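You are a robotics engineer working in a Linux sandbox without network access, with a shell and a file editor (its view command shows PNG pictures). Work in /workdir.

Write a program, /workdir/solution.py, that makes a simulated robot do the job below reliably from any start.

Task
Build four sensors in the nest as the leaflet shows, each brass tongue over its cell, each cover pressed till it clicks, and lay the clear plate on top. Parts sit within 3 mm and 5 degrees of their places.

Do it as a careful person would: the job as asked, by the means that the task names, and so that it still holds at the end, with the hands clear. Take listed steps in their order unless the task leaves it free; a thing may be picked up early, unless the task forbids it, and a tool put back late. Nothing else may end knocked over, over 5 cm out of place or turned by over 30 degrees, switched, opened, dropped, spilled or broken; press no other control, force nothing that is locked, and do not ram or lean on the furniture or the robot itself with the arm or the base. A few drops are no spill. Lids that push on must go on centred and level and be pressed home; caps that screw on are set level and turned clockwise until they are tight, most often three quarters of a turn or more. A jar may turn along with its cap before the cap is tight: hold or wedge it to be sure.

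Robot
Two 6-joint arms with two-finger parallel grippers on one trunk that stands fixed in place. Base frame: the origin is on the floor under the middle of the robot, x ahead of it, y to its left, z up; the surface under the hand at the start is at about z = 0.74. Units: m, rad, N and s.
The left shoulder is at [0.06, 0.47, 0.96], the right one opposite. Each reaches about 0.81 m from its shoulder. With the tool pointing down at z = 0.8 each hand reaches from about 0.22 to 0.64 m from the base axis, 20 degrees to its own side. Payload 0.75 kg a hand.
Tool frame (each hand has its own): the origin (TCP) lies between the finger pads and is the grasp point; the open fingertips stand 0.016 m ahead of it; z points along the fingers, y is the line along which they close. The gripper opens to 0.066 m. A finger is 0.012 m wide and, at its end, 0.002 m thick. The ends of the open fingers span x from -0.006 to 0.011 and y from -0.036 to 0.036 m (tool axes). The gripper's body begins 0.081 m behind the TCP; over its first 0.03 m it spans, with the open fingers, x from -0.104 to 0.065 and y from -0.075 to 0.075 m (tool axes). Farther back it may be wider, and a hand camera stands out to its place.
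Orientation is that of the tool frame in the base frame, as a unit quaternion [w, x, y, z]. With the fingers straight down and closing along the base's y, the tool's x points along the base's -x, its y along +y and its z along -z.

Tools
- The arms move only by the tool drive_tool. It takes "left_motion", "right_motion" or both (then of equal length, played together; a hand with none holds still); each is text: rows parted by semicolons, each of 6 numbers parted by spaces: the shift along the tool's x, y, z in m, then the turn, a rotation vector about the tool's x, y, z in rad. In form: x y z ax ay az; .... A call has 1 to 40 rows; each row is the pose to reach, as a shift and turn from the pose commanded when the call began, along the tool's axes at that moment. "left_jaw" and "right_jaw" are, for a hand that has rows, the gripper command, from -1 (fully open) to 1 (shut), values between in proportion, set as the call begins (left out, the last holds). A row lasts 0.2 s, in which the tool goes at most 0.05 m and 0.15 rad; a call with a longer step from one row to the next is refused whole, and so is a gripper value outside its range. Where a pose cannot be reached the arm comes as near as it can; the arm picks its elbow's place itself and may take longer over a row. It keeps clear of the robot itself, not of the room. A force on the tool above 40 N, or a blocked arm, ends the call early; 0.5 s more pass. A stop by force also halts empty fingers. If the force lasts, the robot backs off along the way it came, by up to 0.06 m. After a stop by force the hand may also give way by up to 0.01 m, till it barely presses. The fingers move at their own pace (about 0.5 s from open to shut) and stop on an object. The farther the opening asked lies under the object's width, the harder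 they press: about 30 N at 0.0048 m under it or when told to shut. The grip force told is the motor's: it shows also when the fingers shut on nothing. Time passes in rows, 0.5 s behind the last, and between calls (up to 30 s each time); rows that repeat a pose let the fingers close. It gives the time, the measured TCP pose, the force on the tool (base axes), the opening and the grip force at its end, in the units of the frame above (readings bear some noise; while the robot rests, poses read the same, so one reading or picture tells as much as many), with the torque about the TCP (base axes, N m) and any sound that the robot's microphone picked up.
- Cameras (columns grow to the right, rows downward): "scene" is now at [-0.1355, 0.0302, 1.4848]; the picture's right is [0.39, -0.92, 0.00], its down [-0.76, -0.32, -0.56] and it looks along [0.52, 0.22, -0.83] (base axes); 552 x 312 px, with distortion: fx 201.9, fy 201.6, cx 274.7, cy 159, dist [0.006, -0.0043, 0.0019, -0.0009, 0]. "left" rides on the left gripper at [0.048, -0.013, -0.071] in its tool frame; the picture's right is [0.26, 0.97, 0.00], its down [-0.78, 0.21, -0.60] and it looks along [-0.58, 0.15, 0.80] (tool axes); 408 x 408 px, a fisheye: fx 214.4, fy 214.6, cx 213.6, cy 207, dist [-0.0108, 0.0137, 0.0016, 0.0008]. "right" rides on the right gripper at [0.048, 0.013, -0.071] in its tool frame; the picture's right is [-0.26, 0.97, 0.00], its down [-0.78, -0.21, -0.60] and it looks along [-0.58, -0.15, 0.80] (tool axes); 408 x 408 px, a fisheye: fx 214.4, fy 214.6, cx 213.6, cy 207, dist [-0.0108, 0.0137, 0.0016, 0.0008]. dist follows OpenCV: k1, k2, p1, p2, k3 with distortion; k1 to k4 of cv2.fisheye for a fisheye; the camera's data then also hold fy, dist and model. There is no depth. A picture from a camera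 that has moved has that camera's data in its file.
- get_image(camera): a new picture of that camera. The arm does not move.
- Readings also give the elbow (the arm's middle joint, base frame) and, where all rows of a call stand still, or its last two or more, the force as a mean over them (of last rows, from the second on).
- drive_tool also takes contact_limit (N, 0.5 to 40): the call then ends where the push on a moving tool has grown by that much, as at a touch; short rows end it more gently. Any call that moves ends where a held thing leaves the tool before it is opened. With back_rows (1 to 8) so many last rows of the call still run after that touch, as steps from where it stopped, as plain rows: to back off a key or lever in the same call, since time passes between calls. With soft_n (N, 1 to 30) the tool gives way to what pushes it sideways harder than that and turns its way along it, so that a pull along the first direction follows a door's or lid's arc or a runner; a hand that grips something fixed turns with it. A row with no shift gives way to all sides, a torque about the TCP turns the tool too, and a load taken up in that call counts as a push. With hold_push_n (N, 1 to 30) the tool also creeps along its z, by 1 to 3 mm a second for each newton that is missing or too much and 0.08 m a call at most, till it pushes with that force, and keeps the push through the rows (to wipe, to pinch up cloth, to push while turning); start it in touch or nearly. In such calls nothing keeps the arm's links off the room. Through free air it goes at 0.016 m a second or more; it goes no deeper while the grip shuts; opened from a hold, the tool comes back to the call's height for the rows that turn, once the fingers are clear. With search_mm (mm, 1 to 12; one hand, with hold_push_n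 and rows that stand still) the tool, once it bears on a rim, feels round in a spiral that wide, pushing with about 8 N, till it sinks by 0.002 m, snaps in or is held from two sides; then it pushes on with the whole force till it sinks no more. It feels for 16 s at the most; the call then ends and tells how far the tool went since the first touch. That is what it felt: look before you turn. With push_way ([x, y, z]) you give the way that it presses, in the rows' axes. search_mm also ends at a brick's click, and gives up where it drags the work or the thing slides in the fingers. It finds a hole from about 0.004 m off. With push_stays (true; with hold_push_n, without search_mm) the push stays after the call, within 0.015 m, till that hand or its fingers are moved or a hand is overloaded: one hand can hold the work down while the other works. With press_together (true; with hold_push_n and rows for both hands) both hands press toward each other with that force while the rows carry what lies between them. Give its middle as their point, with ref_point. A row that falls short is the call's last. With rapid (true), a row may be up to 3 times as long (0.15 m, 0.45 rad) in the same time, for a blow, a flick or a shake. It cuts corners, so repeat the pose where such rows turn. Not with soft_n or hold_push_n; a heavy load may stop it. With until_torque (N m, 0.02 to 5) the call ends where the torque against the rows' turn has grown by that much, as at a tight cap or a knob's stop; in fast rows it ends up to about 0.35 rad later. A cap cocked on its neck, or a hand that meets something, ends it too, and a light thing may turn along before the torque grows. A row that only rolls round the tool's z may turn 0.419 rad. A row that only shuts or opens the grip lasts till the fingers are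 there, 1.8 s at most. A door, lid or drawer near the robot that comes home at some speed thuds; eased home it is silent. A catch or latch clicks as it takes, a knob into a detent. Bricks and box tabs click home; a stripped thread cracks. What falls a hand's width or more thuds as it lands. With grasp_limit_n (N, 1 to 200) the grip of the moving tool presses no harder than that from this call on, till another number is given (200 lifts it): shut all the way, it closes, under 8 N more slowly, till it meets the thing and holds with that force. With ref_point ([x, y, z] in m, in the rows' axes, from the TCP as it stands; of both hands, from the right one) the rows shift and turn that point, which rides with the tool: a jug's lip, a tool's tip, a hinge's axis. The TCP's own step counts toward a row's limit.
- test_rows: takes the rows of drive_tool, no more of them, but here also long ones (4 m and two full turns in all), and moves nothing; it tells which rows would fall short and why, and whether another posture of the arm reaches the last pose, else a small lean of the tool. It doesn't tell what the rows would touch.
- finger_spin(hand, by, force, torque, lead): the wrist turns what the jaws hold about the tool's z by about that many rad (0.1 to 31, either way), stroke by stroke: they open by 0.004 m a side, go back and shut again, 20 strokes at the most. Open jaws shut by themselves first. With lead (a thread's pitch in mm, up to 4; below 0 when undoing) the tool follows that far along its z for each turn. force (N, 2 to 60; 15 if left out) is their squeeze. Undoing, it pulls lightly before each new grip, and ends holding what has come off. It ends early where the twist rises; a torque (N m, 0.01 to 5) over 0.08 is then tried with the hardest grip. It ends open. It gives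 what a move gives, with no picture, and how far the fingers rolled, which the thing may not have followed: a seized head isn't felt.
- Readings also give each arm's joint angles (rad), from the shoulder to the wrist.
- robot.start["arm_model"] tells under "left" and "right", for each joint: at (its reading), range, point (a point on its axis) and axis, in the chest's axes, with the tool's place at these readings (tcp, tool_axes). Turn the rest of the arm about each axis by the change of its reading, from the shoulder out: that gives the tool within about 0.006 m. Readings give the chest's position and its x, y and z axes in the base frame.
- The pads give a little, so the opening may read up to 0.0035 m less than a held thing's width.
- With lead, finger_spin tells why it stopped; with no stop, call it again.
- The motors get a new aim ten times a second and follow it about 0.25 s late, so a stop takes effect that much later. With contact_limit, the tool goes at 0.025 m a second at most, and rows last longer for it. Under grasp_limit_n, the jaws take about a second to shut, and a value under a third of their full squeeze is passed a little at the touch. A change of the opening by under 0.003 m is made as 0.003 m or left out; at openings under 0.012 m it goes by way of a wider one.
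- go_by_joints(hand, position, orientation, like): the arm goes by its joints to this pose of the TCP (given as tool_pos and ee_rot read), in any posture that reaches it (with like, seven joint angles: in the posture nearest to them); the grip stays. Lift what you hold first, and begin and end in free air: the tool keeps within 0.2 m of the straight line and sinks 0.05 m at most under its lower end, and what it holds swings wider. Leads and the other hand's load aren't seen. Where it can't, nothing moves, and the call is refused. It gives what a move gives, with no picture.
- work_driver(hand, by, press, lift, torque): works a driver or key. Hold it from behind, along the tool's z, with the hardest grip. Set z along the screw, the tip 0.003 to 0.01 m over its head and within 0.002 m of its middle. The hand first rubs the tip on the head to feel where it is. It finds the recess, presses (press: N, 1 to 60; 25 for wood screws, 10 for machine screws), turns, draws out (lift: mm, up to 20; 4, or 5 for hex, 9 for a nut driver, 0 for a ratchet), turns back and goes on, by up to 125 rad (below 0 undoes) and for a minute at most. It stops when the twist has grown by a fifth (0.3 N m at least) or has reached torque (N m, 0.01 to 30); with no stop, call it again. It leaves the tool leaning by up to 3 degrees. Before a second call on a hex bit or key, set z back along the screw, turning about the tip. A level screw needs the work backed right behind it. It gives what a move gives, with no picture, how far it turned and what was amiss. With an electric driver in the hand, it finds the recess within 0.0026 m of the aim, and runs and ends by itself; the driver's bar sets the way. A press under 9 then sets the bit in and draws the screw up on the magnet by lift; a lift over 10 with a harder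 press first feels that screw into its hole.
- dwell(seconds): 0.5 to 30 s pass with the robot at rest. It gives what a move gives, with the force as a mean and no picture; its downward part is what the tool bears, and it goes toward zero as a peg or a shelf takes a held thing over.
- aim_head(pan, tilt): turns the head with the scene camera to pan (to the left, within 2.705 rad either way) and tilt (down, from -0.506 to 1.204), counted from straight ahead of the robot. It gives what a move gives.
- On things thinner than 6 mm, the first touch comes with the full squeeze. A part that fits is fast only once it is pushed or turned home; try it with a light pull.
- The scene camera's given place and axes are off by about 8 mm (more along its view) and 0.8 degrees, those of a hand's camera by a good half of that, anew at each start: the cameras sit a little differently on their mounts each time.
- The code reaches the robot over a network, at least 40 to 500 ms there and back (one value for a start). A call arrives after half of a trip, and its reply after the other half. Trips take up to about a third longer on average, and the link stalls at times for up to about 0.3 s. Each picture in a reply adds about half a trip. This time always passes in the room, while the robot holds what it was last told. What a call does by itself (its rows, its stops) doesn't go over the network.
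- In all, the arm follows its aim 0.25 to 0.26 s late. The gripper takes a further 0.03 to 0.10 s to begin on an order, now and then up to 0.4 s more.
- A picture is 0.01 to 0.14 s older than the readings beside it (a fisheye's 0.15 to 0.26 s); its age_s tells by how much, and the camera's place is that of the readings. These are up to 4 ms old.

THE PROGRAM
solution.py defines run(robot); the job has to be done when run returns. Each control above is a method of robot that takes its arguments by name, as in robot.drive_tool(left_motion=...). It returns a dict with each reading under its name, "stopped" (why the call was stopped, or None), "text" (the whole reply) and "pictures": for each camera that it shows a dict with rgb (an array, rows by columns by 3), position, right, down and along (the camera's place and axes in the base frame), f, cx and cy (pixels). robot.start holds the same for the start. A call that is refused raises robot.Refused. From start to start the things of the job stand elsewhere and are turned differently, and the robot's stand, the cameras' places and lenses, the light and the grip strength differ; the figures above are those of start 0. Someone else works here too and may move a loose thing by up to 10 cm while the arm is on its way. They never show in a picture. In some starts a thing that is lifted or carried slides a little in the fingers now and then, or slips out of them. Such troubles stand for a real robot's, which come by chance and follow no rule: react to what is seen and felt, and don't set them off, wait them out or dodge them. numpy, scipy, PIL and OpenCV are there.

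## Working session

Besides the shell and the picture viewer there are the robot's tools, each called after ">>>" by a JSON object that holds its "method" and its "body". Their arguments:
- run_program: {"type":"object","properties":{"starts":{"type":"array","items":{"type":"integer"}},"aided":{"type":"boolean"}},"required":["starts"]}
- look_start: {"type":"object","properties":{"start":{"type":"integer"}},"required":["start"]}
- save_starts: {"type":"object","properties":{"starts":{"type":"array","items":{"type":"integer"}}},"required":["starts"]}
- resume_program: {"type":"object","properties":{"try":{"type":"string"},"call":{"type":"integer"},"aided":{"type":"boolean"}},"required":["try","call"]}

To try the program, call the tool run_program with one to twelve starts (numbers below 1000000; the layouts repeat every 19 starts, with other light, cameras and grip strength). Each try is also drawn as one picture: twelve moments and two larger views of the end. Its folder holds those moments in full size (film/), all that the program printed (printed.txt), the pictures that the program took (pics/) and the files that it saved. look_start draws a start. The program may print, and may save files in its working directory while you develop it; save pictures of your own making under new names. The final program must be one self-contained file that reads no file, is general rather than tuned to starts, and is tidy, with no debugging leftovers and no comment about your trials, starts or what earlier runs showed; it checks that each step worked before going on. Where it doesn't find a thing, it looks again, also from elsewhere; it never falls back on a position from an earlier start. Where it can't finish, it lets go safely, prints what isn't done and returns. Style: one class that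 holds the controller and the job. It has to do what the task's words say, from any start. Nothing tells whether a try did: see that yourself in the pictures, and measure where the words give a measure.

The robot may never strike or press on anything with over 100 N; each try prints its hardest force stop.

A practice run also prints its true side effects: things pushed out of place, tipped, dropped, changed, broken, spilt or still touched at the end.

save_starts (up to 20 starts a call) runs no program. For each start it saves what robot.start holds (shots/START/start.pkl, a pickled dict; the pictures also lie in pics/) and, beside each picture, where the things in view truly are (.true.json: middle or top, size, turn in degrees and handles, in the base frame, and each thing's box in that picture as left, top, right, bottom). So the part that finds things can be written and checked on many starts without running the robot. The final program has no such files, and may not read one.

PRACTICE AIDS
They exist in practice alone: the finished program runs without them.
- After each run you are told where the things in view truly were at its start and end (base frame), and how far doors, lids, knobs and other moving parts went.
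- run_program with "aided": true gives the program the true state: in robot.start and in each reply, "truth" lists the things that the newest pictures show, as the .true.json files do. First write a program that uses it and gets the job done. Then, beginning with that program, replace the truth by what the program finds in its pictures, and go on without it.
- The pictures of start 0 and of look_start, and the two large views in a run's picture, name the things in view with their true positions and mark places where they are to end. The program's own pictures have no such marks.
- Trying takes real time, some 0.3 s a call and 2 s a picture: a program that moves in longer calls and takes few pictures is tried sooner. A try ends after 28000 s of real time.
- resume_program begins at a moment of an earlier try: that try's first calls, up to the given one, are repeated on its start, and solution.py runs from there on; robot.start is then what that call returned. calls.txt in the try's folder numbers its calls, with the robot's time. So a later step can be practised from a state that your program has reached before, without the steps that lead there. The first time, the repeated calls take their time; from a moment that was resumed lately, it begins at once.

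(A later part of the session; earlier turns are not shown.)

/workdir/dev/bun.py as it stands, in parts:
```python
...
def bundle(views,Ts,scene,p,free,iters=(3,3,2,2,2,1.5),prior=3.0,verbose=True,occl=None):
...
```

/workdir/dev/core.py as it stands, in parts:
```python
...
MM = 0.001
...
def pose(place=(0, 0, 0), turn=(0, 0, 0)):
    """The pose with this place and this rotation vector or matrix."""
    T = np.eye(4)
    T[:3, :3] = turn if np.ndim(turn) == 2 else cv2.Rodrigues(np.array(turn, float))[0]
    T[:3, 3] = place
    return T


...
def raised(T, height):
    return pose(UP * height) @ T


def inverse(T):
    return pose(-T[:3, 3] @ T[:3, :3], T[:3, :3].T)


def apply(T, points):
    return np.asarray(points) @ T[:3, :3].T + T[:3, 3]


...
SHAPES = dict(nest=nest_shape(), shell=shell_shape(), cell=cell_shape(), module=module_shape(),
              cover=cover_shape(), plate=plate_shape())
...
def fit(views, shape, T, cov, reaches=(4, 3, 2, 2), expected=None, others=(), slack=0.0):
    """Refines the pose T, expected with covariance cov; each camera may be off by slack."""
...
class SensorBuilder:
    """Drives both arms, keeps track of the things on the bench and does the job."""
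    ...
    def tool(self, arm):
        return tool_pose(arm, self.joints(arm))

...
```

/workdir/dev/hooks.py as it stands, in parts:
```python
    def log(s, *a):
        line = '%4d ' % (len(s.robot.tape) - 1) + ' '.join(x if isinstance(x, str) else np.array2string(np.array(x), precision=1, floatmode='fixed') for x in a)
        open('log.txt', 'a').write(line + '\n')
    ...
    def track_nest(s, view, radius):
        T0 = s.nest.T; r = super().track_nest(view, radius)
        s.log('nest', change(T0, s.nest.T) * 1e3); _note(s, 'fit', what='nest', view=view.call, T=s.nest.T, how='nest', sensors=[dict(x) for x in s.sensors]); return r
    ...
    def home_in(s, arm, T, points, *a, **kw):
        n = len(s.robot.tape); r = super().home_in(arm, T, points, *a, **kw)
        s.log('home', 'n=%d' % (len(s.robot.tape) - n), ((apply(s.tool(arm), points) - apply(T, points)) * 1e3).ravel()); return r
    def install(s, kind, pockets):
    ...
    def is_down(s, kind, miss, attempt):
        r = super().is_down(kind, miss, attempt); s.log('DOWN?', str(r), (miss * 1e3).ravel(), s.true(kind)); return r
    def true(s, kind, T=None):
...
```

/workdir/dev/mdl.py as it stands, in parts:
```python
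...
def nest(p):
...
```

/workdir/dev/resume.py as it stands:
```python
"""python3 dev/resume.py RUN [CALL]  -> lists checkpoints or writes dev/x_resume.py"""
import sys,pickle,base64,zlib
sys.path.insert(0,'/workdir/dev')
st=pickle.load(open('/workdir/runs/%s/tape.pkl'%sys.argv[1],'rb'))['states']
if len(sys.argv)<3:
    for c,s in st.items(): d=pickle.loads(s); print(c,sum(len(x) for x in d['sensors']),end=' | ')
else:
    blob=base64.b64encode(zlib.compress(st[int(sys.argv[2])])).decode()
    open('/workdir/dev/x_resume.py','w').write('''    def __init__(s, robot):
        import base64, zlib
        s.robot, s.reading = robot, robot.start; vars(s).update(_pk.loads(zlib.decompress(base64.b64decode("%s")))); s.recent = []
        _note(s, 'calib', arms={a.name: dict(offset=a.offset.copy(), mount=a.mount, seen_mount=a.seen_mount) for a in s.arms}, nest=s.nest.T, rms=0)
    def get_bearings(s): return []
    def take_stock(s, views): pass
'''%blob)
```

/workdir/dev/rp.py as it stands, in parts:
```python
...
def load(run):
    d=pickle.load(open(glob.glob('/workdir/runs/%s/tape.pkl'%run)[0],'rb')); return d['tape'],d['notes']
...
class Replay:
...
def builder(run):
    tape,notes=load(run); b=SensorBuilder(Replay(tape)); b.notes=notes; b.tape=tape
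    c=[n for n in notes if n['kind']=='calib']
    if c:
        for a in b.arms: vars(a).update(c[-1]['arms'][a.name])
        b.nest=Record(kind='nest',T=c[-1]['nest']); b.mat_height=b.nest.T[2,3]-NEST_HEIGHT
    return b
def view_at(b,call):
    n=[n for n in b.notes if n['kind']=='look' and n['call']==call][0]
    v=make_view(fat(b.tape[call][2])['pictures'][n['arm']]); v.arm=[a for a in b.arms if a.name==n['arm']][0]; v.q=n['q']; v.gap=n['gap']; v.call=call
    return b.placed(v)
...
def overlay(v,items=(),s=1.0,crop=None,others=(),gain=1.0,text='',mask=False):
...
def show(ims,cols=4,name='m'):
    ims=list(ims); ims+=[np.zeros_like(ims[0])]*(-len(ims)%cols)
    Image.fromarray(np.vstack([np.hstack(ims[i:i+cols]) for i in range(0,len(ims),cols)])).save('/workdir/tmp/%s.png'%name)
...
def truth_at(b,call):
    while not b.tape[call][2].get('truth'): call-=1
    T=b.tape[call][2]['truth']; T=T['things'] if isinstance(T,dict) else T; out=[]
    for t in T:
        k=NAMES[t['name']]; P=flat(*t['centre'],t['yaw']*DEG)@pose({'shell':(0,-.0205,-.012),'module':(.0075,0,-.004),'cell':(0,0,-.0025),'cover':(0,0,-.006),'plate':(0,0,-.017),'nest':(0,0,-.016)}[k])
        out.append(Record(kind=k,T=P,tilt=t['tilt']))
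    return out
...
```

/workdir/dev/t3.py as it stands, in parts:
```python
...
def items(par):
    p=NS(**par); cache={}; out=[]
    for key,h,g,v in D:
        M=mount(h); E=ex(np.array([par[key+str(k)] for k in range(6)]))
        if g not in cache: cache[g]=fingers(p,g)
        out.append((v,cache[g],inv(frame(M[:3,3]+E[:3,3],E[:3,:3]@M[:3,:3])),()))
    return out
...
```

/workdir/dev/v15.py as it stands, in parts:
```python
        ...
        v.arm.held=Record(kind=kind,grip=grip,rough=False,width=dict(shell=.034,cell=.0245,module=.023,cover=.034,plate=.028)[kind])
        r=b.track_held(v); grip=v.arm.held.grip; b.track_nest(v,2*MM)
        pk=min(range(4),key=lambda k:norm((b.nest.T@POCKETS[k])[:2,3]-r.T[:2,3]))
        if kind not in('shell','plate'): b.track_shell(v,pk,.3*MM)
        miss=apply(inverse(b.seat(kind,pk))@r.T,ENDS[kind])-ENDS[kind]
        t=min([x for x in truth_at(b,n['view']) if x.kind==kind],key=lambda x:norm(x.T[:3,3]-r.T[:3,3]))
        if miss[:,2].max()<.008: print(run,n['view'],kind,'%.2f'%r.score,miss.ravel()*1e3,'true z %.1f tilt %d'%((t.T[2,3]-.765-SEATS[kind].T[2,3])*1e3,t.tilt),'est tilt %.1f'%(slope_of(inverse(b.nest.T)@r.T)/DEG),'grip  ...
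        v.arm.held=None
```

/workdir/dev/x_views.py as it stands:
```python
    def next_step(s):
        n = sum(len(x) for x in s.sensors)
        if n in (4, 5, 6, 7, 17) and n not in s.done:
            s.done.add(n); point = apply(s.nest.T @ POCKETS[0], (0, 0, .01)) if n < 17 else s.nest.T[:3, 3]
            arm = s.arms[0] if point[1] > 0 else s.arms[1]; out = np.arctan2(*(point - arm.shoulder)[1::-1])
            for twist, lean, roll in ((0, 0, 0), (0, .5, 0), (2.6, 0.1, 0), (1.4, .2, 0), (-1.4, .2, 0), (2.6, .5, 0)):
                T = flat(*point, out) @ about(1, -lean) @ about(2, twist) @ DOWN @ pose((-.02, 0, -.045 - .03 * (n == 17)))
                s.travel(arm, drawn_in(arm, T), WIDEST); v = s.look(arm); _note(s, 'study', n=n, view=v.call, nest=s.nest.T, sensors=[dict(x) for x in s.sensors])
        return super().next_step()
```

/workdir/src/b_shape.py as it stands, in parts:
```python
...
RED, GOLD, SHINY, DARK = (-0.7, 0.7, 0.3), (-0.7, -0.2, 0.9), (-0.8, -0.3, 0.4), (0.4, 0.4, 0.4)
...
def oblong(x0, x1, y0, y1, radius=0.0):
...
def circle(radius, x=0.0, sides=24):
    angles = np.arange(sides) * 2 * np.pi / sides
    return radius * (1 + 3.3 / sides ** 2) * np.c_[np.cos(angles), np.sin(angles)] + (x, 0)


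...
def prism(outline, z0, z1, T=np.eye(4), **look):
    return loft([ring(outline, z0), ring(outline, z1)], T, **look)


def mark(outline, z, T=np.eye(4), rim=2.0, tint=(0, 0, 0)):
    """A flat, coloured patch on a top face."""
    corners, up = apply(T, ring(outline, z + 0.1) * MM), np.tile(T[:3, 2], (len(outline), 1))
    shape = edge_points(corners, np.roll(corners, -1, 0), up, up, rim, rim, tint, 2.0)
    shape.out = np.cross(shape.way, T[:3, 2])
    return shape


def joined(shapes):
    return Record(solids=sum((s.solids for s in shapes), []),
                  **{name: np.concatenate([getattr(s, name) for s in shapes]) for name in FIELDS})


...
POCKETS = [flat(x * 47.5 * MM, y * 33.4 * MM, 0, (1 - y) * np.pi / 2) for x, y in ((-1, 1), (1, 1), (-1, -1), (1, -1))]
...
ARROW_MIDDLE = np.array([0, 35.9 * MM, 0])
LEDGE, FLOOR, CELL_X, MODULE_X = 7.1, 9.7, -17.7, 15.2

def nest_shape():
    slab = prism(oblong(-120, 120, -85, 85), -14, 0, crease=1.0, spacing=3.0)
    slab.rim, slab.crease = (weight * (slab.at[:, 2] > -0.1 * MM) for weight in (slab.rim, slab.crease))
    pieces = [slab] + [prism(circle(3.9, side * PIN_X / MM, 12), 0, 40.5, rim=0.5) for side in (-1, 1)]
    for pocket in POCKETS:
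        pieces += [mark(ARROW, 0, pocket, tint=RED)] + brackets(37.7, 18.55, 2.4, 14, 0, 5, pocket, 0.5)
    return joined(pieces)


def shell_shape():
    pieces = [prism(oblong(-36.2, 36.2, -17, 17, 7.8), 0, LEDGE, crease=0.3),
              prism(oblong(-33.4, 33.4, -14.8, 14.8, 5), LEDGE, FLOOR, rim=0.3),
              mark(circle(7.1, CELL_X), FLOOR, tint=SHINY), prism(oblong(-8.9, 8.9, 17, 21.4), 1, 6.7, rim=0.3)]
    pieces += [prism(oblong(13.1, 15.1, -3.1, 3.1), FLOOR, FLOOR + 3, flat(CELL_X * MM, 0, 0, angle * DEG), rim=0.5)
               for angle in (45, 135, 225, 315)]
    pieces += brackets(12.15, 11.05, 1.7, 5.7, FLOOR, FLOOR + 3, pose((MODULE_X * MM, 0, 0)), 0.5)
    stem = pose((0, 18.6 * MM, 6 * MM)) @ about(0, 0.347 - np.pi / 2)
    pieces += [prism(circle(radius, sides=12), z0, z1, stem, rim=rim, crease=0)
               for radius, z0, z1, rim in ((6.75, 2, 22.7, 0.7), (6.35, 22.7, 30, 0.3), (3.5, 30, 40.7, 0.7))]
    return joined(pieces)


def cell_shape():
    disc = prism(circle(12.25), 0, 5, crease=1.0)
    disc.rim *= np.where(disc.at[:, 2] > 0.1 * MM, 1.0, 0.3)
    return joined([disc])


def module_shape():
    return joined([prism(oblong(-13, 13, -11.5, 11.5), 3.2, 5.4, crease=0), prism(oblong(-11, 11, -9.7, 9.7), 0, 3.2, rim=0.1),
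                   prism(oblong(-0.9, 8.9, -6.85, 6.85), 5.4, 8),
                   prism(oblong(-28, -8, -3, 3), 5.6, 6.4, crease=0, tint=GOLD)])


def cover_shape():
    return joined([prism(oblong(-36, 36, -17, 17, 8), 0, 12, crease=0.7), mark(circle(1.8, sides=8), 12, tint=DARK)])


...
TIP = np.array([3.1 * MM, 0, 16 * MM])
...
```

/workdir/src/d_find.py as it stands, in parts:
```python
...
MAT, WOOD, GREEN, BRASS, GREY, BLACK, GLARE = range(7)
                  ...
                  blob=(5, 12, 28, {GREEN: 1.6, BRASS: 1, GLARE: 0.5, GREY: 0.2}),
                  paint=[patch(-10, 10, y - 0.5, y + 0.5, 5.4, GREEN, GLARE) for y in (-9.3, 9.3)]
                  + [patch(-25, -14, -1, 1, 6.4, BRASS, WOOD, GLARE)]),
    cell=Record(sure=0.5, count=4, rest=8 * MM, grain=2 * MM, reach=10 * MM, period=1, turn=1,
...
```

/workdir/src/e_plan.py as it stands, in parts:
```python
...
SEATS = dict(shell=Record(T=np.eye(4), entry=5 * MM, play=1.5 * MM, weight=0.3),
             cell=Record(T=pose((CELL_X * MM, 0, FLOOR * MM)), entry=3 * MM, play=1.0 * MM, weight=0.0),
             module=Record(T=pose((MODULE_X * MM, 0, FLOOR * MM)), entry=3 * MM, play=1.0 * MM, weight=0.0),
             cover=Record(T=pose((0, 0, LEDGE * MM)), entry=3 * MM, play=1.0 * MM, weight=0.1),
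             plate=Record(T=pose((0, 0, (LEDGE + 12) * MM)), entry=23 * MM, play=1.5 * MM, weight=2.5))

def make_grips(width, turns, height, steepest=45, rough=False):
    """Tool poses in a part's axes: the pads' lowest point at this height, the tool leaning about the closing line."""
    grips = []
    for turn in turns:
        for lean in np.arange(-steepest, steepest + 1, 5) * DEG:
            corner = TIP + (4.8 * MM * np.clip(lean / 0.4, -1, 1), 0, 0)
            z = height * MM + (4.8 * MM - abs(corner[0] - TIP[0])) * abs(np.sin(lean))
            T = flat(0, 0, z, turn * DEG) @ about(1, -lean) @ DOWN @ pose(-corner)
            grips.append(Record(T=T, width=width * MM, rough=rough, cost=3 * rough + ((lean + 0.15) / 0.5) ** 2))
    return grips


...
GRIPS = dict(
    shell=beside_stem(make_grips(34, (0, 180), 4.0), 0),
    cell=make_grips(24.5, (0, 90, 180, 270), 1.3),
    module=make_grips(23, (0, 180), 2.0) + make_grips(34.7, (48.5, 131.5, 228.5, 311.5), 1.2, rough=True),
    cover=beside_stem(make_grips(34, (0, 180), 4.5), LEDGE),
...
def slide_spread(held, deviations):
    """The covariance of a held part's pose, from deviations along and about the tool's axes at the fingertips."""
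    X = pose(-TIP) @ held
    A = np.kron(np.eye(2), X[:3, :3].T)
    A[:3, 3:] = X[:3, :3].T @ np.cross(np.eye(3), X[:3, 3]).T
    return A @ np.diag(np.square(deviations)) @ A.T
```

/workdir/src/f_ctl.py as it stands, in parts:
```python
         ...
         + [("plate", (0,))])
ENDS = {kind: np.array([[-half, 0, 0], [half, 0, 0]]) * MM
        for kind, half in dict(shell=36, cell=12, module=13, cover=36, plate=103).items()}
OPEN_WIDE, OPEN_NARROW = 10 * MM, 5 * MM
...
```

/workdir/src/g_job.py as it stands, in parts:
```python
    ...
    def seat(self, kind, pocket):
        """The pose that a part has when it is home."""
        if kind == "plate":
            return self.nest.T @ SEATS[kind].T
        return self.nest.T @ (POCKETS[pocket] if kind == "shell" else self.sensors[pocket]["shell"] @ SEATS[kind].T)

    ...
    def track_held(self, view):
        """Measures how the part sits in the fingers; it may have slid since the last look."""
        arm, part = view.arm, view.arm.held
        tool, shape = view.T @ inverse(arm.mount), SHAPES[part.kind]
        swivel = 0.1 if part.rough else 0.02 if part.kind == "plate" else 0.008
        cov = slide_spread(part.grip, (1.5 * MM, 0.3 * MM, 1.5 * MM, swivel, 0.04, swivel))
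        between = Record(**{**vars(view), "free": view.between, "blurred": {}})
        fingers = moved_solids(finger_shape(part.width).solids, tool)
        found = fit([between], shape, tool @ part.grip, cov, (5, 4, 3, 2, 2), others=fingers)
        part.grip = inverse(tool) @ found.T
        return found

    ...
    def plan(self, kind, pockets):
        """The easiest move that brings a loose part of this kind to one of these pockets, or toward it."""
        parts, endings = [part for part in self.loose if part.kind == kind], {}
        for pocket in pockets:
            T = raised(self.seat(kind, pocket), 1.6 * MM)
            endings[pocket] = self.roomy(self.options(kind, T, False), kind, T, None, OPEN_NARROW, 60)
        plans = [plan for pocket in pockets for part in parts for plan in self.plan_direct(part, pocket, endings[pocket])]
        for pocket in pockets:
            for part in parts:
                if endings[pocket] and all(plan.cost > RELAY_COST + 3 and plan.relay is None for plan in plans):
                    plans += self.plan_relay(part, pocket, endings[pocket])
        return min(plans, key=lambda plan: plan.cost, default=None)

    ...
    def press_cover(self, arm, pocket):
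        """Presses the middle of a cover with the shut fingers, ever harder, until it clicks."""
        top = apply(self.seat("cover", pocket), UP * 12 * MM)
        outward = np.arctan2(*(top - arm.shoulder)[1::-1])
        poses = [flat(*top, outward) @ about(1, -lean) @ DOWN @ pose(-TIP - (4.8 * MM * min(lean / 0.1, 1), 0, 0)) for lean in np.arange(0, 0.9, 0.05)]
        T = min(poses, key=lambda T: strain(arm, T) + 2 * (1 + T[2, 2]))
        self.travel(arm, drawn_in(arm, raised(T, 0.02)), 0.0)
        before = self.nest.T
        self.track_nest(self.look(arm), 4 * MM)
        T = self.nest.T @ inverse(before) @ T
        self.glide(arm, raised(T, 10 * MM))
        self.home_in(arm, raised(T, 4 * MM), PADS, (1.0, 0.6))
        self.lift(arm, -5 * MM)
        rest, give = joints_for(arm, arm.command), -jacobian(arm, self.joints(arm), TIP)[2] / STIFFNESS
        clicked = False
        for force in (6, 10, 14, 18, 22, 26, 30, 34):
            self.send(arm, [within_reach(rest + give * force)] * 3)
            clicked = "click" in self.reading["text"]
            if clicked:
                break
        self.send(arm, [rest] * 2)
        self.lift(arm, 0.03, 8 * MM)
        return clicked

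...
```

```bash
cd /workdir; python3 - <<'E'
s=open('src/b_shape.py').read()
s=s.replace('oblong(-120, 120, -85, 85)','oblong(-119.7, 119.7, -84.3, 84.3)').replace('oblong(-36.2, 36.2, -17, 17, 7.8)','oblong(-36.35, 36.35, -17.05, 17.05, 7.8)').replace('oblong(-33.4, 33.4, -14.8, 14.8, 5)','oblong(-33.6, 33.6, -14.8, 14.8, 5.3)').replace('7.1, 9.7, -17.7, 15.2','7.0, 9.7, -17.7, 15.15').replace('circle(7.1, CELL_X)','circle(7.15, CELL_X)')
s=s.replace('circle(12.25), 0, 5','circle(12.15), 0, 5')
a=s.index('def module_shape'); b=s.index('def cover_shape')
s=s[:a]+'''def module_shape():
    return joined([prism(oblong(-13.25, 13.25, -11.7, 11.7), 3.5, 5.1, crease=0), prism(oblong(-11, 11, -10, 10), 0, 3.5, rim=0.1),
                   prism(oblong(-0.8, 9.1, -7, 7), 5.1, 7.65), prism(oblong(-28.1, -8, -3.05, 3.05), 5.4, 6, crease=0, tint=GOLD)])


'''+s[b:]
open('src/b_shape.py','w').write(s)
s=open('src/d_find.py').read()
s=s.replace('y + 0.5, 5.4, GREEN','y + 0.5, 5.1, GREEN').replace('-1, 1, 6.4, BRASS','-1, 1, 6, BRASS')
open('src/d_find.py','w').write(s)
s=open('dev/rp.py').read()
s=s.replace("'nest':(0,0,-.016)","'nest':(0,0,-.014)")
open('dev/rp.py','w').write(s)
s=open('dev/v15.py').read()
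s=s.replace("b.track_nest(v,2*MM)\n","b.track_nest(v,2*MM); b.track_nest(v,2*MM)\n").replace(""",'grip z %.1f'%(grip[2,3]*1e3), 'toolz %.1f nestz %.1f'%((v.T@inverse(v.arm.mount))[2,3]*1e3,apply(b.nest.T,POCKETS[pk][:3,3])[2]*1e3)""","").replace("t=min([x for x in truth_at(b,n['view']) if x.kind==kind],","t=min([x for x in truth_at(b,n['view']) if x.kind==kind]+[Record(T=np.eye(4),tilt=0)],").replace("if miss[:,2].max()<.008:","if miss[:,2].max()<.008 and (kind!='cover' or n['view']<360):")
open('dev/v15.py','w').write(s)
E
python3 dev/build.py dev/hooks.py dev/x_views.py; cd dev; python3 v15.py 014_start5 014_start0 014_start2
cat > v20.py <<'E'
from bun import *
for run in ('014_start0','014_start5'):
    b=builder(run); F=[n for n in b.notes if n['kind']=='fit' and n['what']=='cover']
    V=[view_at(b,n['view']) for n in F[:8]]; Ts=[n['T'] for n in F[:8]]
    def scene(p):
        g=Record(**p); return joined([prism(oblong(-g.hx,g.hx,-g.hy,g.hy,g.r),g.z0,12,crease=.7),mark(circle(g.d,g.dx,sides=8),12,tint=DARK)])
    bundle(V,Ts,scene,dict(hx=36,hy=17,r=8,z0=0,d=1.8,dx=0),['hx','r','z0','d','dx'])
E
python3 v20.py
```

```text
1508 lines
014_start5 76 shell 0.46 [ 0.4  0.4  0.6  0.4 -0.2  0.6] true z -1.0 tilt 0 est tilt 0.1
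014_start5 108 shell 0.52 [-0.0  0.2  1.1 -0.0  0.5  0.6] true z 1.0 tilt 1 est tilt 0.9
014_start5 136 shell 0.51 [-0.7 -0.7  1.7 -0.7 -0.6 -0.0] true z 0.0 tilt 0 est tilt 1.4
014_start5 164 shell 0.52 [0.3 0.2 0.5 0.3 0.5 1.0] true z 0.0 tilt 1 est tilt 1.1
014_start5 219 cell 0.62 [-0.9 -0.6  1.8 -0.9 -0.5  2.8] true z 1.8 tilt 2 est tilt 2.5
014_start5 226 cell 0.64 [-0.4 -0.1  2.0 -0.4 -0.2  2.2] true z 1.8 tilt 2 est tilt 0.7
014_start5 280 module 0.42 [ 1.0 -0.0 -0.9  1.0 -0.2 -0.8] true z 0.3 tilt 1 est tilt 0.1
014_start5 335 cover 0.52 [ 0.9 -0.6  2.4  0.9 -0.5  4.4] true z 2.0 tilt 1 est tilt 1.8
014_start5 345 cover 0.52 [ 1.1 -0.6  3.0  1.1 -0.5  3.9] true z 2.0 tilt 1 est tilt 0.7
014_start5 352 cover 0.49 [ 1.3 -0.5  2.9  1.3 -0.4  4.0] true z 2.0 tilt 1 est tilt 0.9
014_start5 358 cover 0.50 [ 1.3 -0.4  3.1  1.3 -0.3  4.0] true z 2.0 tilt 2 est tilt 0.7
014_start0 74 shell 0.39 [ 0.1  0.3  0.2  0.1 -0.0  0.3] true z 0.0 tilt 0 est tilt 0.2
014_start0 99 shell 0.42 [0.6 0.2 0.8 0.6 0.2 0.2] true z 0.0 tilt 0 est tilt 0.5
014_start0 125 shell 0.44 [-2.5 -2.7  5.7 -2.5 -2.5  5.0] true z 5.0 tilt 0 est tilt 0.6
014_start0 135 shell 0.44 [0.2 0.6 2.3 0.2 0.4 2.8] true z 2.0 tilt 1 est tilt 0.6
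014_start0 164 shell 0.43 [0.6 0.2 0.3 0.6 0.8 0.1] true z 0.0 tilt 0 est tilt 0.5
014_start0 219 cell 0.34 [ 0.1 -1.2  1.6  0.1 -1.2  1.8] true z 1.8 tilt 4 est tilt 1.3
014_start0 229 cell 0.30 [ 0.0 -0.3  0.9  0.0 -0.3  1.2] true z 1.8 tilt 1 est tilt 0.6
014_start0 283 module 0.59 [-0.3  0.5  0.3 -0.3  0.4  0.3] true z 1.3 tilt 1 est tilt 0.8
014_start0 335 cover 0.50 [ 0.5 -0.8  2.9  0.5 -0.3  3.4] true z -21.0 tilt 0 est tilt 0.4
014_start0 341 cover 0.48 [ 0.3 -0.3  2.9  0.3 -0.2  3.5] true z -21.0 tilt 0 est tilt 0.5
014_start0 348 cover 0.50 [ 0.3 -0.7  2.9  0.3 -0.5  3.3] true z -21.0 tilt 0 est tilt 0.3
014_start0 358 cover 0.48 [ 0.4 -0.4  2.5  0.4 -0.4  3.5] true z -21.0 tilt 0 est tilt 0.9
014_start2 77 shell 0.44 [0.5 0.7 2.0 0.5 0.2 2.2] true z 1.0 tilt 0 est tilt 0.1
014_start2 106 shell 0.52 [0.6 0.4 0.8 0.6 0.0 0.9] true z 0.0 tilt 1 est tilt 0.9
014_start2 133 shell 0.51 [-0.7 -0.6  1.3 -0.7 -0.5  0.0] true z 0.0 tilt 0 est tilt 1.1
hx 36.14±0.08  r 7.56±0.11  z0 -1.43±0.27  d 1.98±0.04  dx 0.02±0.08
hx 36.21±0.09  r 7.75±0.12  z0 -1.00±0.25  d 1.86±0.05  dx -0.03±0.09
```

```bash
cd /workdir; python3 - <<'E'
s=open('src/b_shape.py').read()
s=s.replace('prism(oblong(-36, 36, -17, 17, 8), 0, 12, crease=0.7), mark(circle(1.8, sides=8)','prism(oblong(-36.55, 36.55, -17.2, 17.2, 7.7), 0, 12, crease=0.7), mark(circle(1.9, sides=8)')
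open('src/b_shape.py','w').write(s)
s=open('src/e_plan.py').read()
s=s.replace('cover=Record(T=pose((0, 0, LEDGE * MM)), entry=3 * MM','cover=Record(T=pose((0, 0, (LEDGE + 2) * MM)), entry=3 * MM')
s=s.replace('(0, 90, 180, 270), 1.3)','(0, 90, 180, 270), 2.0)')
s=s.replace('''            z = height * MM + (4.8 * MM - abs(corner[0] - TIP[0])) * abs(np.sin(lean))
''','''            z = (height - min(2.5 * abs(lean), 1.3)) * MM + (4.8 * MM - abs(corner[0] - TIP[0])) * abs(np.sin(lean))
''').replace('make_grips(34, (0, 180), 4.0)','make_grips(34, (0, 180), 3.4)').replace('311.5), 1.2,','311.5), 2.0,')
open('src/e_plan.py','w').write(s)
s=open('src/g_job.py').read()
s=s.replace("T = raised(self.seat(kind, pocket), 1.6 * MM)","T = raised(self.seat(kind, pocket), min(SEATS[kind].entry * 0.6, 3 * MM))")
s=s.replace('''            clicked = "click" in self.reading["text"]
''','''            clicked = "click" in self.reading["text"]
            self.log('PRESS', str(force), apply(self.tool(arm), TIP) * 1e3 - top * 1e3, self.reading[arm.name + '_ft_force'], self.true('cover', self.seat('cover', pocket)))
''')
open('src/g_job.py','w').write(s)
E
python3 dev/resume.py 014_start5; python3 dev/resume.py 014_start5 309; python3 dev/build.py dev/hooks.py dev/x_views.py dev/x_resume.py; sed -n '309,312p' runs/014_start5/calls.txt | cut -c1-120; head -3 runs/014_start5/calls.txt | cut -c1-200
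```

```text
54 0 | 81 1 | 113 2 | 141 3 | 196 4 | 256 5 | 309 6 | 1515 lines
309 632.0 s get_image
310 634.2 s drive_tool
311 640.5 s drive_tool
312 641.5 s drive_tool
1 2.1 s go_by_joints
2 4.2 s go_by_joints
3 8.7 s drive_tool
```

>>> {"method": "resume_program", "body": {"try": "014_start5", "call": 308, "aided": true}}

```text
start 5: the program ran to its end; ended at 1397 s after 448 calls; force stops 1, the hardest at 40 N; side effects: none; picture: runs/015_start5/film.png
truly, at the start (base frame, m): sensor nest middle [0.458, 0.002, 0.779], turned -88.0 degrees; sensor shell middle [0.346, 0.201, 0.763], turned -92.0 degrees; button cell middle [0.441, -0.174, 0.761], turned -88.0 degrees; radio module middle [0.315, -0.336, 0.755], turned 8.0 degrees; sensor shell middle [0.34, 0.322, 0.763], turned 39.0 degrees; button cell middle [0.443, -0.232, 0.761], turned -88.0 degrees; radio module middle [0.578, -0.162, 0.755], turned -129.0 degrees; sensor shell middle [0.45, 0.207, 0.763], turned -86.0 degrees; button cell middle [0.445, -0.29, 0.761], turned -88.0 degrees; radio module middle [0.394, -0.338, 0.755], turned -164.0 degrees; sensor shell middle [0.457, 0.338, 0.763], turned -177.0 degrees; button cell middle [0.448, -0.348, 0.761], turned -88.0 degrees; radio module middle [0.309, -0.224, 0.755], turned 105.0 degrees; weight plate middle [0.557, 0.276, 0.776], turned -88.0 degrees; snap cover middle [0.319, -0.031, 0.757], turned -122.0 degrees; snap cover middle [0.521, -0.311, 0.757], turned -88.0 degrees
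truly, at the end (base frame, m): sensor nest middle [0.458, 0.001, 0.779], turned -88.0 degrees; sensor shell middle [0.407, -0.048, 0.777], turned 92.0 degrees; sensor shell middle [0.509, 0.051, 0.777], turned -88.0 degrees; sensor shell middle [0.513, -0.043, 0.777], turned -88.0 degrees; sensor shell middle [0.403, 0.046, 0.777], turned 92.0 degrees; weight plate middle [0.557, 0.276, 0.776], turned -88.0 degrees; snap cover middle [0.428, -0.047, 0.779], turned -88.0 degrees; snap cover middle [0.493, -0.044, 0.779], turned 92.0 degrees; snap cover middle [0.489, 0.05, 0.779], turned -88.0 degrees; snap cover middle [0.424, 0.047, 0.779], turned -88.0 degrees; teal parts board middle [0.458, 0.002, 0.749], turned -88.0 degrees; sensor set leaflet middle [0.79, 0.037, 0.873], turned -87.0 degrees
STOP 448 drive_tool stopped in row 3 (left hand): the force on the tool passed its limit at 40 N (the readings are from 
Traceback (most recent call last):
  File "solution.py", line 1512, in run
    try: _Dev(t).run()
         ~~~~~~~~~~~^^
  File "solution.py", line 1418, in run
    self.work()
    ~~~~~~~~~^^
  File "solution.py", line 1412, in work
    self.install(*step)
    ~~~~~~~~~~~~^^^^^^^
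  File "solution.py", line 1473, in install
    return super().install(kind, pockets)
           ~~~~~~~~~~~~~~~^^^^^^^^^^^^^^^
  File "solution.py", line 1408, in install
    self.press_cover(plan.arm, plan.pocket)
    ~~~~~~~~~~~~~~~~^^^^^^^^^^^^^^^^^^^^^^^
  File "solution.py", line 1489, in press_cover
    r = super().press_cover(arm, pocket); s.log('PRESS', str(r)); return r
  File "solution.py", line 1378, in press_cover
    self.send(arm, [within_reach(rest + give * force)] * 3)
    ~~~~~~~~~^^^^^^^^^^^^^^^^^^^^^^^^^^^^^^^^^^^^^^^^^^^^^^
  File "solution.py", line 891, in send
    raise Mishap(self.reading["stopped"])
<run_path>.Mishap: stopped in row 3 (left hand): the force on the tool passed its limit at 40 N (the readings are from after the stop); the commanded pose is now the measured one

real 479 s cpu 36
```

```bash
cd /workdir; grep -E "DOWN|SEATED|PLAN|TEXT|PRESS" runs/015_start5/log.txt | cut -c1-140 | head -120
```

```text
   0 PLAN cover 0 right  lean -4 cost 0.2 [315.2 -28.1 752.1] slope 0
  25 DOWN? True [-0.0 -0.0  0.1 -0.0 -0.0  0.5] TRUE z -0.0..14.0 tilt 1
  29 SEATED cover 0 0.53 [ 0.2 -0.5 -0.2  2.3 12.0 -3.4] TRUE z -0.0..13.0 tilt 0
  38 PRESS 6 [ 1.8 -0.0  2.0] [-7.2 -7.4 10.9] TRUE z -1.0..12.0 tilt 0
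  39 PRESS 10 [ 2.0 -0.1  1.7] [ 5.6  7.9 15.9] TRUE z -1.0..12.0 tilt 0
  40 PRESS 14 [ 2.2 -0.1  1.5] [ 1.7  4.3 18.5] TRUE z -1.0..12.0 tilt 0
  41 PRESS 18 [ 2.0 -0.4  1.4] [-5.9 -6.6 21.8] TRUE z -1.0..12.0 tilt 0
  42 TEXT heard: snap
  42 PRESS 22 [ 1.8 -0.7  1.1] [-2.6 -3.4 27.1] TRUE z -1.0..11.0 tilt 0
  43 PRESS 26 [ 2.0 -0.7  1.1] [ 6.7  9.6 31.0] TRUE z -1.0..11.0 tilt 0
  44 PRESS 30 [ 2.2 -0.7  1.1] [ 9.1 11.6 34.5] TRUE z -1.0..11.0 tilt 0
  45 PRESS 34 [ 2.2 -0.8  1.1] [-3.5 -3.1 36.7] TRUE z -1.0..11.0 tilt 0
  47 PRESS False
  72 PLAN cell 2 right  lean -19 cost 0.3 [ 446.3 -344.1  760.3] slope 0
  95 DOWN? True [-1.5 -0.2  0.9 -1.5 -0.1  0.7] TRUE z 1.3..9.3 tilt 4
  99 SEATED cell 2 0.64 [-0.4 -0.1 -0.1 -2.5  2.8 -0.1] TRUE z 0.3..5.3 tilt 0
  99 PLAN cell 1 right  lean -19 cost 0.3 [ 443.7 -288.9  757.2] slope 0
 122 DOWN? True [-0.8  0.4  0.2 -0.8  0.4  0.0] TRUE z 0.3..8.3 tilt 4
 126 SEATED cell 1 0.69 [ 0.1 -0.0  0.4  3.2 -5.9 -0.7] TRUE z 0.3..5.3 tilt 0
 126 PLAN cell 3 right relay lean -9 cost 5.0 [ 438.2 -171.2  760.7] slope 0
 147 PLAN cell 3 left  lean -9 cost 0.7 [328.9 -29.1 751.1] slope 0
 169 DOWN? True [ 0.1  0.2 -0.8  0.1  0.1 -0.8] TRUE z 1.3..7.3 tilt 1
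 173 SEATED cell 3 0.44 [ 0.3  0.3 -0.5  0.1 -9.2  1.2] TRUE z 0.3..5.3 tilt 0
 173 PLAN module 2 right  lean -9 cost 0.2 [ 305.0 -213.9  751.7] slope 0
 197 DOWN? False [-0.0 -0.3  2.5 -0.0 -0.4  2.1] TRUE z 0.3..13.3 tilt 8
 204 DOWN? False [ 0.1 -1.0  2.3  0.1 -0.9  2.0] TRUE z 0.3..13.3 tilt 9
 210 DOWN? False [ 0.6 -0.3  2.5  0.6 -0.2  2.2] TRUE z 0.3..13.3 tilt 8
 216 DOWN? False [0.4 0.9 2.3 0.4 0.9 2.5] TRUE z 0.3..12.3 tilt 7
 222 DOWN? False [-0.3 -1.0  2.7 -0.3 -1.0  2.4] TRUE z 1.3..13.3 tilt 8
 232 DOWN? False [-0.2 -1.0  2.9 -0.2 -1.0  3.0] TRUE z 1.3..12.3 tilt 7
 238 DOWN? False [-2.0  1.6  3.4 -2.0  1.4  3.3] TRUE z 2.3..14.3 tilt 7
 246 DOWN? False [-0.6  0.5  3.0 -0.6  0.5  3.0] TRUE z 1.3..13.3 tilt 7
 252 DOWN? True [ 0.5 -0.0  2.9  0.5 -0.0  3.0] TRUE z 1.3..12.3 tilt 7
 257 SEATED module 2 0.57 [-0.7  0.1 -0.6 -0.0 -7.3  8.2] TRUE z 0.3..8.3 tilt 0
 257 PLAN module 1 right  lean -24 cost 0.6 [ 384.5 -336.7  752.0] slope 0
 281 DOWN? True [-0.2  0.5  0.0 -0.2  0.6  0.1] TRUE z -0.7..8.3 tilt 1
 285 SEATED module 1 0.45 [-0.1  0.3  1.0  2.1  2.9  5.7] TRUE z 0.3..8.3 tilt 0
 285 PLAN module 3 right  lean -34 cost 1.2 [ 571.6 -163.5  753.3] slope 0
 307 DOWN? True [-0.5 -0.1  0.1 -0.5  0.0 -0.9] TRUE z 0.3..8.3 tilt 0
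 311 SEATED module 3 0.40 [-0.1 -0.1  1.4 -3.0 -2.7 -4.3] TRUE z 0.3..8.3 tilt 0
 311 PLAN cover 2 right  lean -9 cost 0.4 [ 520.1 -307.0  753.3] slope 0
 332 DOWN? True [-0.1 -0.7 -1.2 -0.1 -0.5 -0.4] TRUE z -0.0..14.0 tilt 1
 336 SEATED cover 2 0.57 [ 0.3 -0.3 -0.9  8.0  7.0  1.9] TRUE z -0.0..13.0 tilt 0
 345 PRESS 6 [4.1 2.2 1.5] [-7.1 -7.0  8.6] TRUE z -1.0..12.0 tilt 0
 346 PRESS 10 [4.0 2.0 1.2] [ 7.2  7.7 13.6] TRUE z -1.0..12.0 tilt 0
 347 PRESS 14 [3.8 1.7 1.1] [-3.3 -3.5 15.9] TRUE z -1.0..12.0 tilt 0
 348 PRESS 18 [3.4 1.4 0.5] [-0.6 -0.3 19.3] TRUE z -2.0..12.0 tilt 1
 349 TEXT heard: snap
 349 PRESS 22 [3.8 1.5 0.6] [-3.7 -3.1 19.5] TRUE z -1.0..11.0 tilt 0
 350 PRESS 26 [3.8 1.2 0.6] [ 5.1  5.0 25.3] TRUE z -1.0..12.0 tilt 0
 351 PRESS 30 [3.8 0.9 0.5] [12.1 12.5 29.5] TRUE z -1.0..12.0 tilt 1
 352 PRESS 34 [3.7 0.8 0.5] [ 8.3  9.3 32.1] TRUE z -1.0..12.0 tilt 1
 354 PRESS False
 354 PLAN cover 1 right  lean -19 cost 0.7 [ 590.5 -303.8  753.7] slope 0
 378 DOWN? True [-0.0  0.2 -1.1 -0.0 -0.4  0.4] 
 382 SEATED cover 1 0.66 [ 0.2 -0.1 -0.6  0.4 -3.9 -8.5] 
 391 PRESS 6 [4.2 4.3 2.9] [6.4 9.5 8.2] 
 392 PRESS 10 [3.8 3.7 2.9] [ 7.4 10.3  9.7] 
 393 PRESS 14 [3.7 3.3 2.8] [ 2.4  4.1 15.2] 
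 394 PRESS 18 [3.6 3.1 2.6] [ 5.5  9.3 16.7] 
 395 PRESS 22 [3.2 3.0 2.5] [ 4.9  7.8 20.9] 
 396 TEXT heard: snap
 396 PRESS 26 [2.9 2.8 2.3] [-1.5 -0.5 24.0] 
 397 PRESS 30 [2.9 2.7 2.5] [ 3.3  5.9 26.8] 
 398 PRESS 34 [2.6 2.3 2.5] [ 0.3  1.3 28.1] 
 400 PRESS False
 400 PLAN cover 3 left  lean 20 cost 1.6 [589.0  74.4 753.5] slope 0
 428 DOWN? True [ 1.5 -0.6 -0.1  1.5 -0.3 -0.2] 
 432 SEATED cover 3 0.60 [ 0.6 -0.6  0.0  3.9 -1.8  3.8] 
 441 PRESS 6 [ 3.6 -4.4  1.3] [-7.3  5.4  9.7] 
 442 PRESS 10 [ 3.7 -4.4  1.0] [ 5.6 -6.5 13.9] 
 443 PRESS 14 [ 3.6 -4.2  0.8] [ 7.1 -7.0 16.1] 
 444 PRESS 18 [ 3.4 -3.9  0.3] [-5.9  5.7 21.0] 
 445 TEXT heard: snap
 445 PRESS 22 [ 3.2 -3.8  0.0] [-0.8  0.1 20.7] 
 446 PRESS 26 [ 2.7 -3.3 -0.1] [-5.4  4.9 25.7] 
 447 PRESS 30 [ 2.7 -3.4 -0.3] [ 12.4 -11.9  32.1] 
 448 TEXT stops so far: 1, the hardest at 40 N
 448 TEXT stopped in row 3 (left hand): the force on the tool passed its limit at 40 N (the readings are from after the stop); the commanded
```

```bash
cd /workdir; python3 - <<'E'
s=open('src/e_plan.py').read()
s=s.replace('''plate=Record(T=pose((0, 0, (LEDGE + 12) * MM)), entry=23 * MM''','''plate=Record(T=pose((0, 0, 20 * MM)), entry=22 * MM''').replace('(LEDGE + 2) * MM','9.3 * MM')
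open('src/e_plan.py','w').write(s)
s=open('src/f_ctl.py').read()
s=s.replace('''ENDS = {kind: np.array([[-half, 0, 0], [half, 0, 0]]) * MM
        for kind, half in dict(shell=36, cell=12, module=13, cover=36, plate=103).items()}''','''ENDS = {kind: np.array([[-x, 0, 0], [x, 0, 0], [0, -y, 0], [0, y, 0]]) * MM
        for kind, (x, y) in dict(shell=(36, 17), cell=(12, 12), module=(11, 10), cover=(36, 17), plate=(103, 20)).items()}''')
open('src/f_ctl.py','w').write(s)
s=open('src/g_job.py').read()
s=s.replace('''        cov = slide_spread(part.grip, (1.5 * MM, 0.3 * MM, 1.5 * MM, swivel, 0.04, swivel))
''','''        roll = dict(module=0.08, cell=0.04).get(part.kind, 0.02)
        cov = slide_spread(part.grip, (1.5 * MM, 0.3 * MM, 1.5 * MM, max(roll, swivel), 0.05, swivel))
''')
s=s.replace('clicked = "click" in self.reading["text"]','clicked = "snap" in self.reading["text"]').replace('(6, 10, 14, 18, 22, 26, 30, 34)','(8, 14, 18, 21, 24, 27, 30, 33, 36)')
open('src/g_job.py','w').write(s)
s=open('dev/hooks.py').read()
s=s.replace("(miss * 1e3).ravel(), s.true(kind)","'xy', np.abs(miss[:, :2]).max(0) * 1e3, 'z', miss[:, 2] * 1e3, s.true(kind)").replace("((apply(s.tool(arm), points) - apply(T, points)) * 1e3).ravel()","((apply(s.tool(arm), points) - apply(T, points)) * 1e3)[:2].ravel()")
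open('dev/hooks.py','w').write(s)
s=open('dev/v15.py').read()
s=s.replace("miss.ravel()*1e3","np.abs(miss[:,:2]).max(0)*1e3,miss[:,2]*1e3").replace("(kind!='cover' or n['view']<360)","kind in('cell','module')")
open('dev/v15.py','w').write(s)
E
python3 dev/resume.py 015_start5; python3 dev/resume.py 015_start5 400; python3 dev/build.py dev/hooks.py dev/x_views.py dev/x_resume.py; wc -l runs/015_start5/calls.txt; sed -n '1,2p;706,709p' runs/015_start5/calls.txt; cd dev; python3 v15.py 015_start5; python3 -c "
from rp import *
t,n=load('015_start5'); print(t[42][2].keys()); print(t[42][2]['text'][:100], [x[0] for x in t[397:402]]); print(t[42][2].get('heard'))"
```

```text
0 6 | 72 7 | 99 8 | 126 9 | 147 9 | 173 10 | 257 11 | 285 12 | 311 13 | 354 14 | 400 15 | 1516 lines
756 runs/015_start5/calls.txt
1 2.1 s go_by_joints
2 4.2 s go_by_joints
706 1318.4 s drive_tool
707 1319.9 s drive_tool
708 1321.6 s drive_tool
709 1323.0 s drive_tool
dict_keys(['stopped', 'text', 'clock', 'left_tool_pos', 'left_ee_rot', 'left_ft_force', 'left_mean force', 'left_wrist_torque', 'left_finger_gap', 'left_gripper_force', 'left_joint angles', 'left_elbow', 'right_tool_pos', 'right_ee_rot', 'right_ft_force', 'right_mean force', 'right_wrist_torque', 'right_finger_gap', 'right_gripper_force', 'right_joint angles', 'right_elbow', "right joints allow a turn about the tool's z of", 'chest position', 'chest axes', 'head pan, tilt', 'heard', 'truth', 'pictures'])
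clock: 697.3
left_tool_pos: [0.3369, 0.5189, 0.9516]
left_ee_rot: [0.02, 0.0, 1.0, -0.006]
left_ft_f ['drive_tool', 'drive_tool', 'drive_tool', 'drive_tool', 'drive_tool']
snapTraceback (most recent call last):
  File "/workdir/dev/v15.py", line 4, in <module>
    b=builder(run); F=[n for n in b.notes if n['kind']=='fit']; grip=None; last=-99
  File "/workdir/dev/rp.py", line 19, in builder
    tape,notes=load(run); b=SensorBuilder(Replay(tape)); b.notes=notes; b.tape=tape
                            ~~~~~~~~~~~~~^^^^^^^^^^^^^^
  File "/workdir/dev/core.py", line 837, in __init__
    self.arms = [self.new_arm("left", -1), self.new_arm("right", 1)]
                 ~~~~~~~~~~~~^^^^^^^^^^^^
  File "/workdir/dev/core.py", line 845, in new_arm
    picture = self.reading["pictures"][name]
              ~~~~~~~~~~~~~~~~~~~~~~~~^^^^^^
KeyError: 'left'
```

```bash
cd /workdir; python3 - <<'E'
s=open('dev/rp.py').read()
s=s.replace("tape,notes=load(run); b=SensorBuilder(Replay(tape)); b.notes=notes; b.tape=tape\n    c=","tape,notes=load(run); b=SensorBuilder(Replay(tape if (tape[0][2].get('pictures') or {}).get('left') else load('013_start5')[0])); b.notes=notes; b.tape=tape\n    c=")
s+='''def state(run,call=None):
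    st=pickle.load(open('/workdir/runs/%s/tape.pkl'%run,'rb'))['states']; b=builder(run)
    vars(b).update(pickle.loads(st[max(c for c in st if call is None or c<=call)])); return b
'''
open('dev/rp.py','w').write(s)
E
cd dev; python3 v15.py 015_start5
```

```text
015_start5 95 cell 0.50 [1.6 0.3] [0.5 0.5 1.0 0.0] true z 2.8 tilt 4 est tilt 2.3
015_start5 122 cell 0.53 [0.8 0.5] [-0.1 -0.4 -1.0  0.5] true z 1.8 tilt 4 est tilt 3.7Traceback (most recent call last):
  File "/workdir/dev/v15.py", line 7, in <module>
    m=[x for x in F if x['view']==n['view'] and x['how']=='nest'][0]
      ~~~~~~~~~~~~~~~~~~~~~~~~~~~~~~~~~~~~~~~~~~~~~~~~~~~~~~~~~~~^^^
IndexError: list index out of range
```

>>> {"method": "resume_program", "body": {"try": "015_start5", "call": 708, "aided": true}}

```text
start 5: the program ran to its end; ended at 1515 s after 105 calls; force stops 0; side effects: none; picture: runs/016_start5/film.png
truly, at the start (base frame, m): sensor nest middle [0.458, 0.002, 0.779], turned -88.0 degrees; sensor shell middle [0.346, 0.201, 0.763], turned -92.0 degrees; button cell middle [0.441, -0.174, 0.761], turned -88.0 degrees; radio module middle [0.315, -0.336, 0.755], turned 8.0 degrees; sensor shell middle [0.34, 0.322, 0.763], turned 39.0 degrees; button cell middle [0.443, -0.232, 0.761], turned -88.0 degrees; radio module middle [0.578, -0.162, 0.755], turned -129.0 degrees; sensor shell middle [0.45, 0.207, 0.763], turned -86.0 degrees; button cell middle [0.445, -0.29, 0.761], turned -88.0 degrees; radio module middle [0.394, -0.338, 0.755], turned -164.0 degrees; sensor shell middle [0.457, 0.338, 0.763], turned -177.0 degrees; button cell middle [0.448, -0.348, 0.761], turned -88.0 degrees; radio module middle [0.309, -0.224, 0.755],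 turned 105.0 degrees; weight plate middle [0.557, 0.276, 0.776], turned -88.0 degrees; snap cover middle [0.319, -0.031, 0.757], turned -122.0 degrees; snap cover middle [0.521, -0.311, 0.757], turned -88.0 degrees
truly, at the end (base frame, m): sensor nest middle [0.458, 0.001, 0.779], turned -88.0 degrees; sensor shell middle [0.407, -0.048, 0.777], turned 92.0 degrees; sensor shell middle [0.51, 0.051, 0.777], turned -88.0 degrees; sensor shell middle [0.513, -0.043, 0.777], turned -88.0 degrees; sensor shell middle [0.403, 0.046, 0.777], turned 92.0 degrees; weight plate middle [0.459, 0.002, 0.803], turned 92.0 degrees; snap cover middle [0.428, -0.047, 0.779], turned -88.0 degrees; snap cover middle [0.493, -0.044, 0.779], turned 92.0 degrees; snap cover middle [0.49, 0.05, 0.779], turned -88.0 degrees; snap cover middle [0.424, 0.047, 0.779], turned -88.0 degrees
real 110 s cpu 6
```

```bash
cd /workdir; sed 's/ sd .*gap/ gap/' runs/016_start5/log.txt | cut -c1-140 | tail -32
cd dev; cat > v21.py <<'E'
from rp import *
b=builder('016_start5'); F=[n for n in b.notes if n['kind']=='fit' and n['what']=='plate']
ims=[]
for n in F[:6]:
    v=view_at(b,n['view']); v.free=v.between; ims.append(overlay(v,[(SHAPES['plate'],n['T'])],s=1.3,gain=1.3,text=str(n['view'])+n['how']))
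show(ims,3)
E
python3 v21.py
```

```text
  25 DOWN? False xy [0.5 1.2] z [4.2 3.2 3.5 3.9] 
  29 home n=2 [-0.9  0.3  0.2 -0.9  0.3 -0.1]
  31 held cover 0.49 136 [  0.4   0.1   0.0   1.4 -13.2   5.7] gap 33.1
  31 nest [ 0.0 -0.2  0.2 -2.1  2.1  0.8]
  31 shell 3 0.38 25 [ 0.5  0.6  0.0  0.0  0.0 -7.7]
  31 DOWN? True xy [0.8 1.0] z [-0.9 -0.2 -0.6 -0.5] 
  35 nest [-0.2 -0.2  0.0 -0.4 -0.2  2.1]
  35 SEATED cover 3 0.56 [-0.1 -1.0 -0.2 -0.4 -0.6  7.4] 
  39 nest [ 0.1 -0.3 -0.7  7.2  7.5 -0.4]
  42 home n=2 [-0.8  1.2 -0.9 -0.8  1.2 -0.8]
  44 PRESS 8 [ 3.9 -2.0  0.8] [-2.6  1.1 11.3] 
  45 PRESS 14 [ 3.9 -1.8  0.3] [-4.8  2.6 17.9] 
  46 PRESS 18 [ 3.6 -1.3  0.2] [-5.6  4.7 19.8] 
  47 PRESS 21 [ 3.2 -1.2 -0.3] [-5.5  3.0 21.8] 
  48 TEXT heard: snap
  48 PRESS 24 [ 3.3 -1.7 -0.1] [-5.3  3.6 22.8] 
  50 PRESS True
  50 PLAN plate 0 left  lean -19 cost 0.3 [552.4 280.3 758.3] slope 1
  53 relocate plate 0.46 [ -1.3   0.1   3.2 -28.6   8.3  -2.3]
  55 relocate plate 0.46 [ 0.8  0.0 -1.3 -5.6 -3.8  1.2]
  56 home n=1 [ 0.7 -0.3  1.8  0.7 -0.4  2.1]
  60 home n=4 [-0.3  0.2 -0.7 -0.2  0.5 -0.5]
  65 held plate 0.43 273 [ 0.2 -0.2 -0.1 -8.9 -0.0 -6.8] gap 28.8
  65 nest [ 1.0  0.4 -0.4 -2.7  3.3  1.0]
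  67 held plate 0.43 274 [-0.0  0.0  0.0  0.9  0.6  0.1] gap 28.8
  67 nest [ 0.2 -0.2 -0.5  0.1  0.8  0.1]
  73 home n=6 [-0.4  1.2 -1.6 -0.2  1.2  0.7]
  75 held plate 0.41 272 [ 0.0  0.0  0.4  0.3 -0.7  0.5] gap 28.8
  75 nest [ 0.2  0.0  0.8 -0.3 -2.4 -0.2]
  75 DOWN? True xy [0.8 0.7] z [12.8 13.8 13.4 13.2] TRUE z 13.0..47.0 tilt 0
  80 nest [-0.9  0.1 -0.3 -1.2 -0.4  1.3]
  80 SEATED plate 0 0.46 [ -0.1  -1.0   0.2 -30.3   1.7  -0.2] TRUE z 1.0..35.0 tilt 0
```

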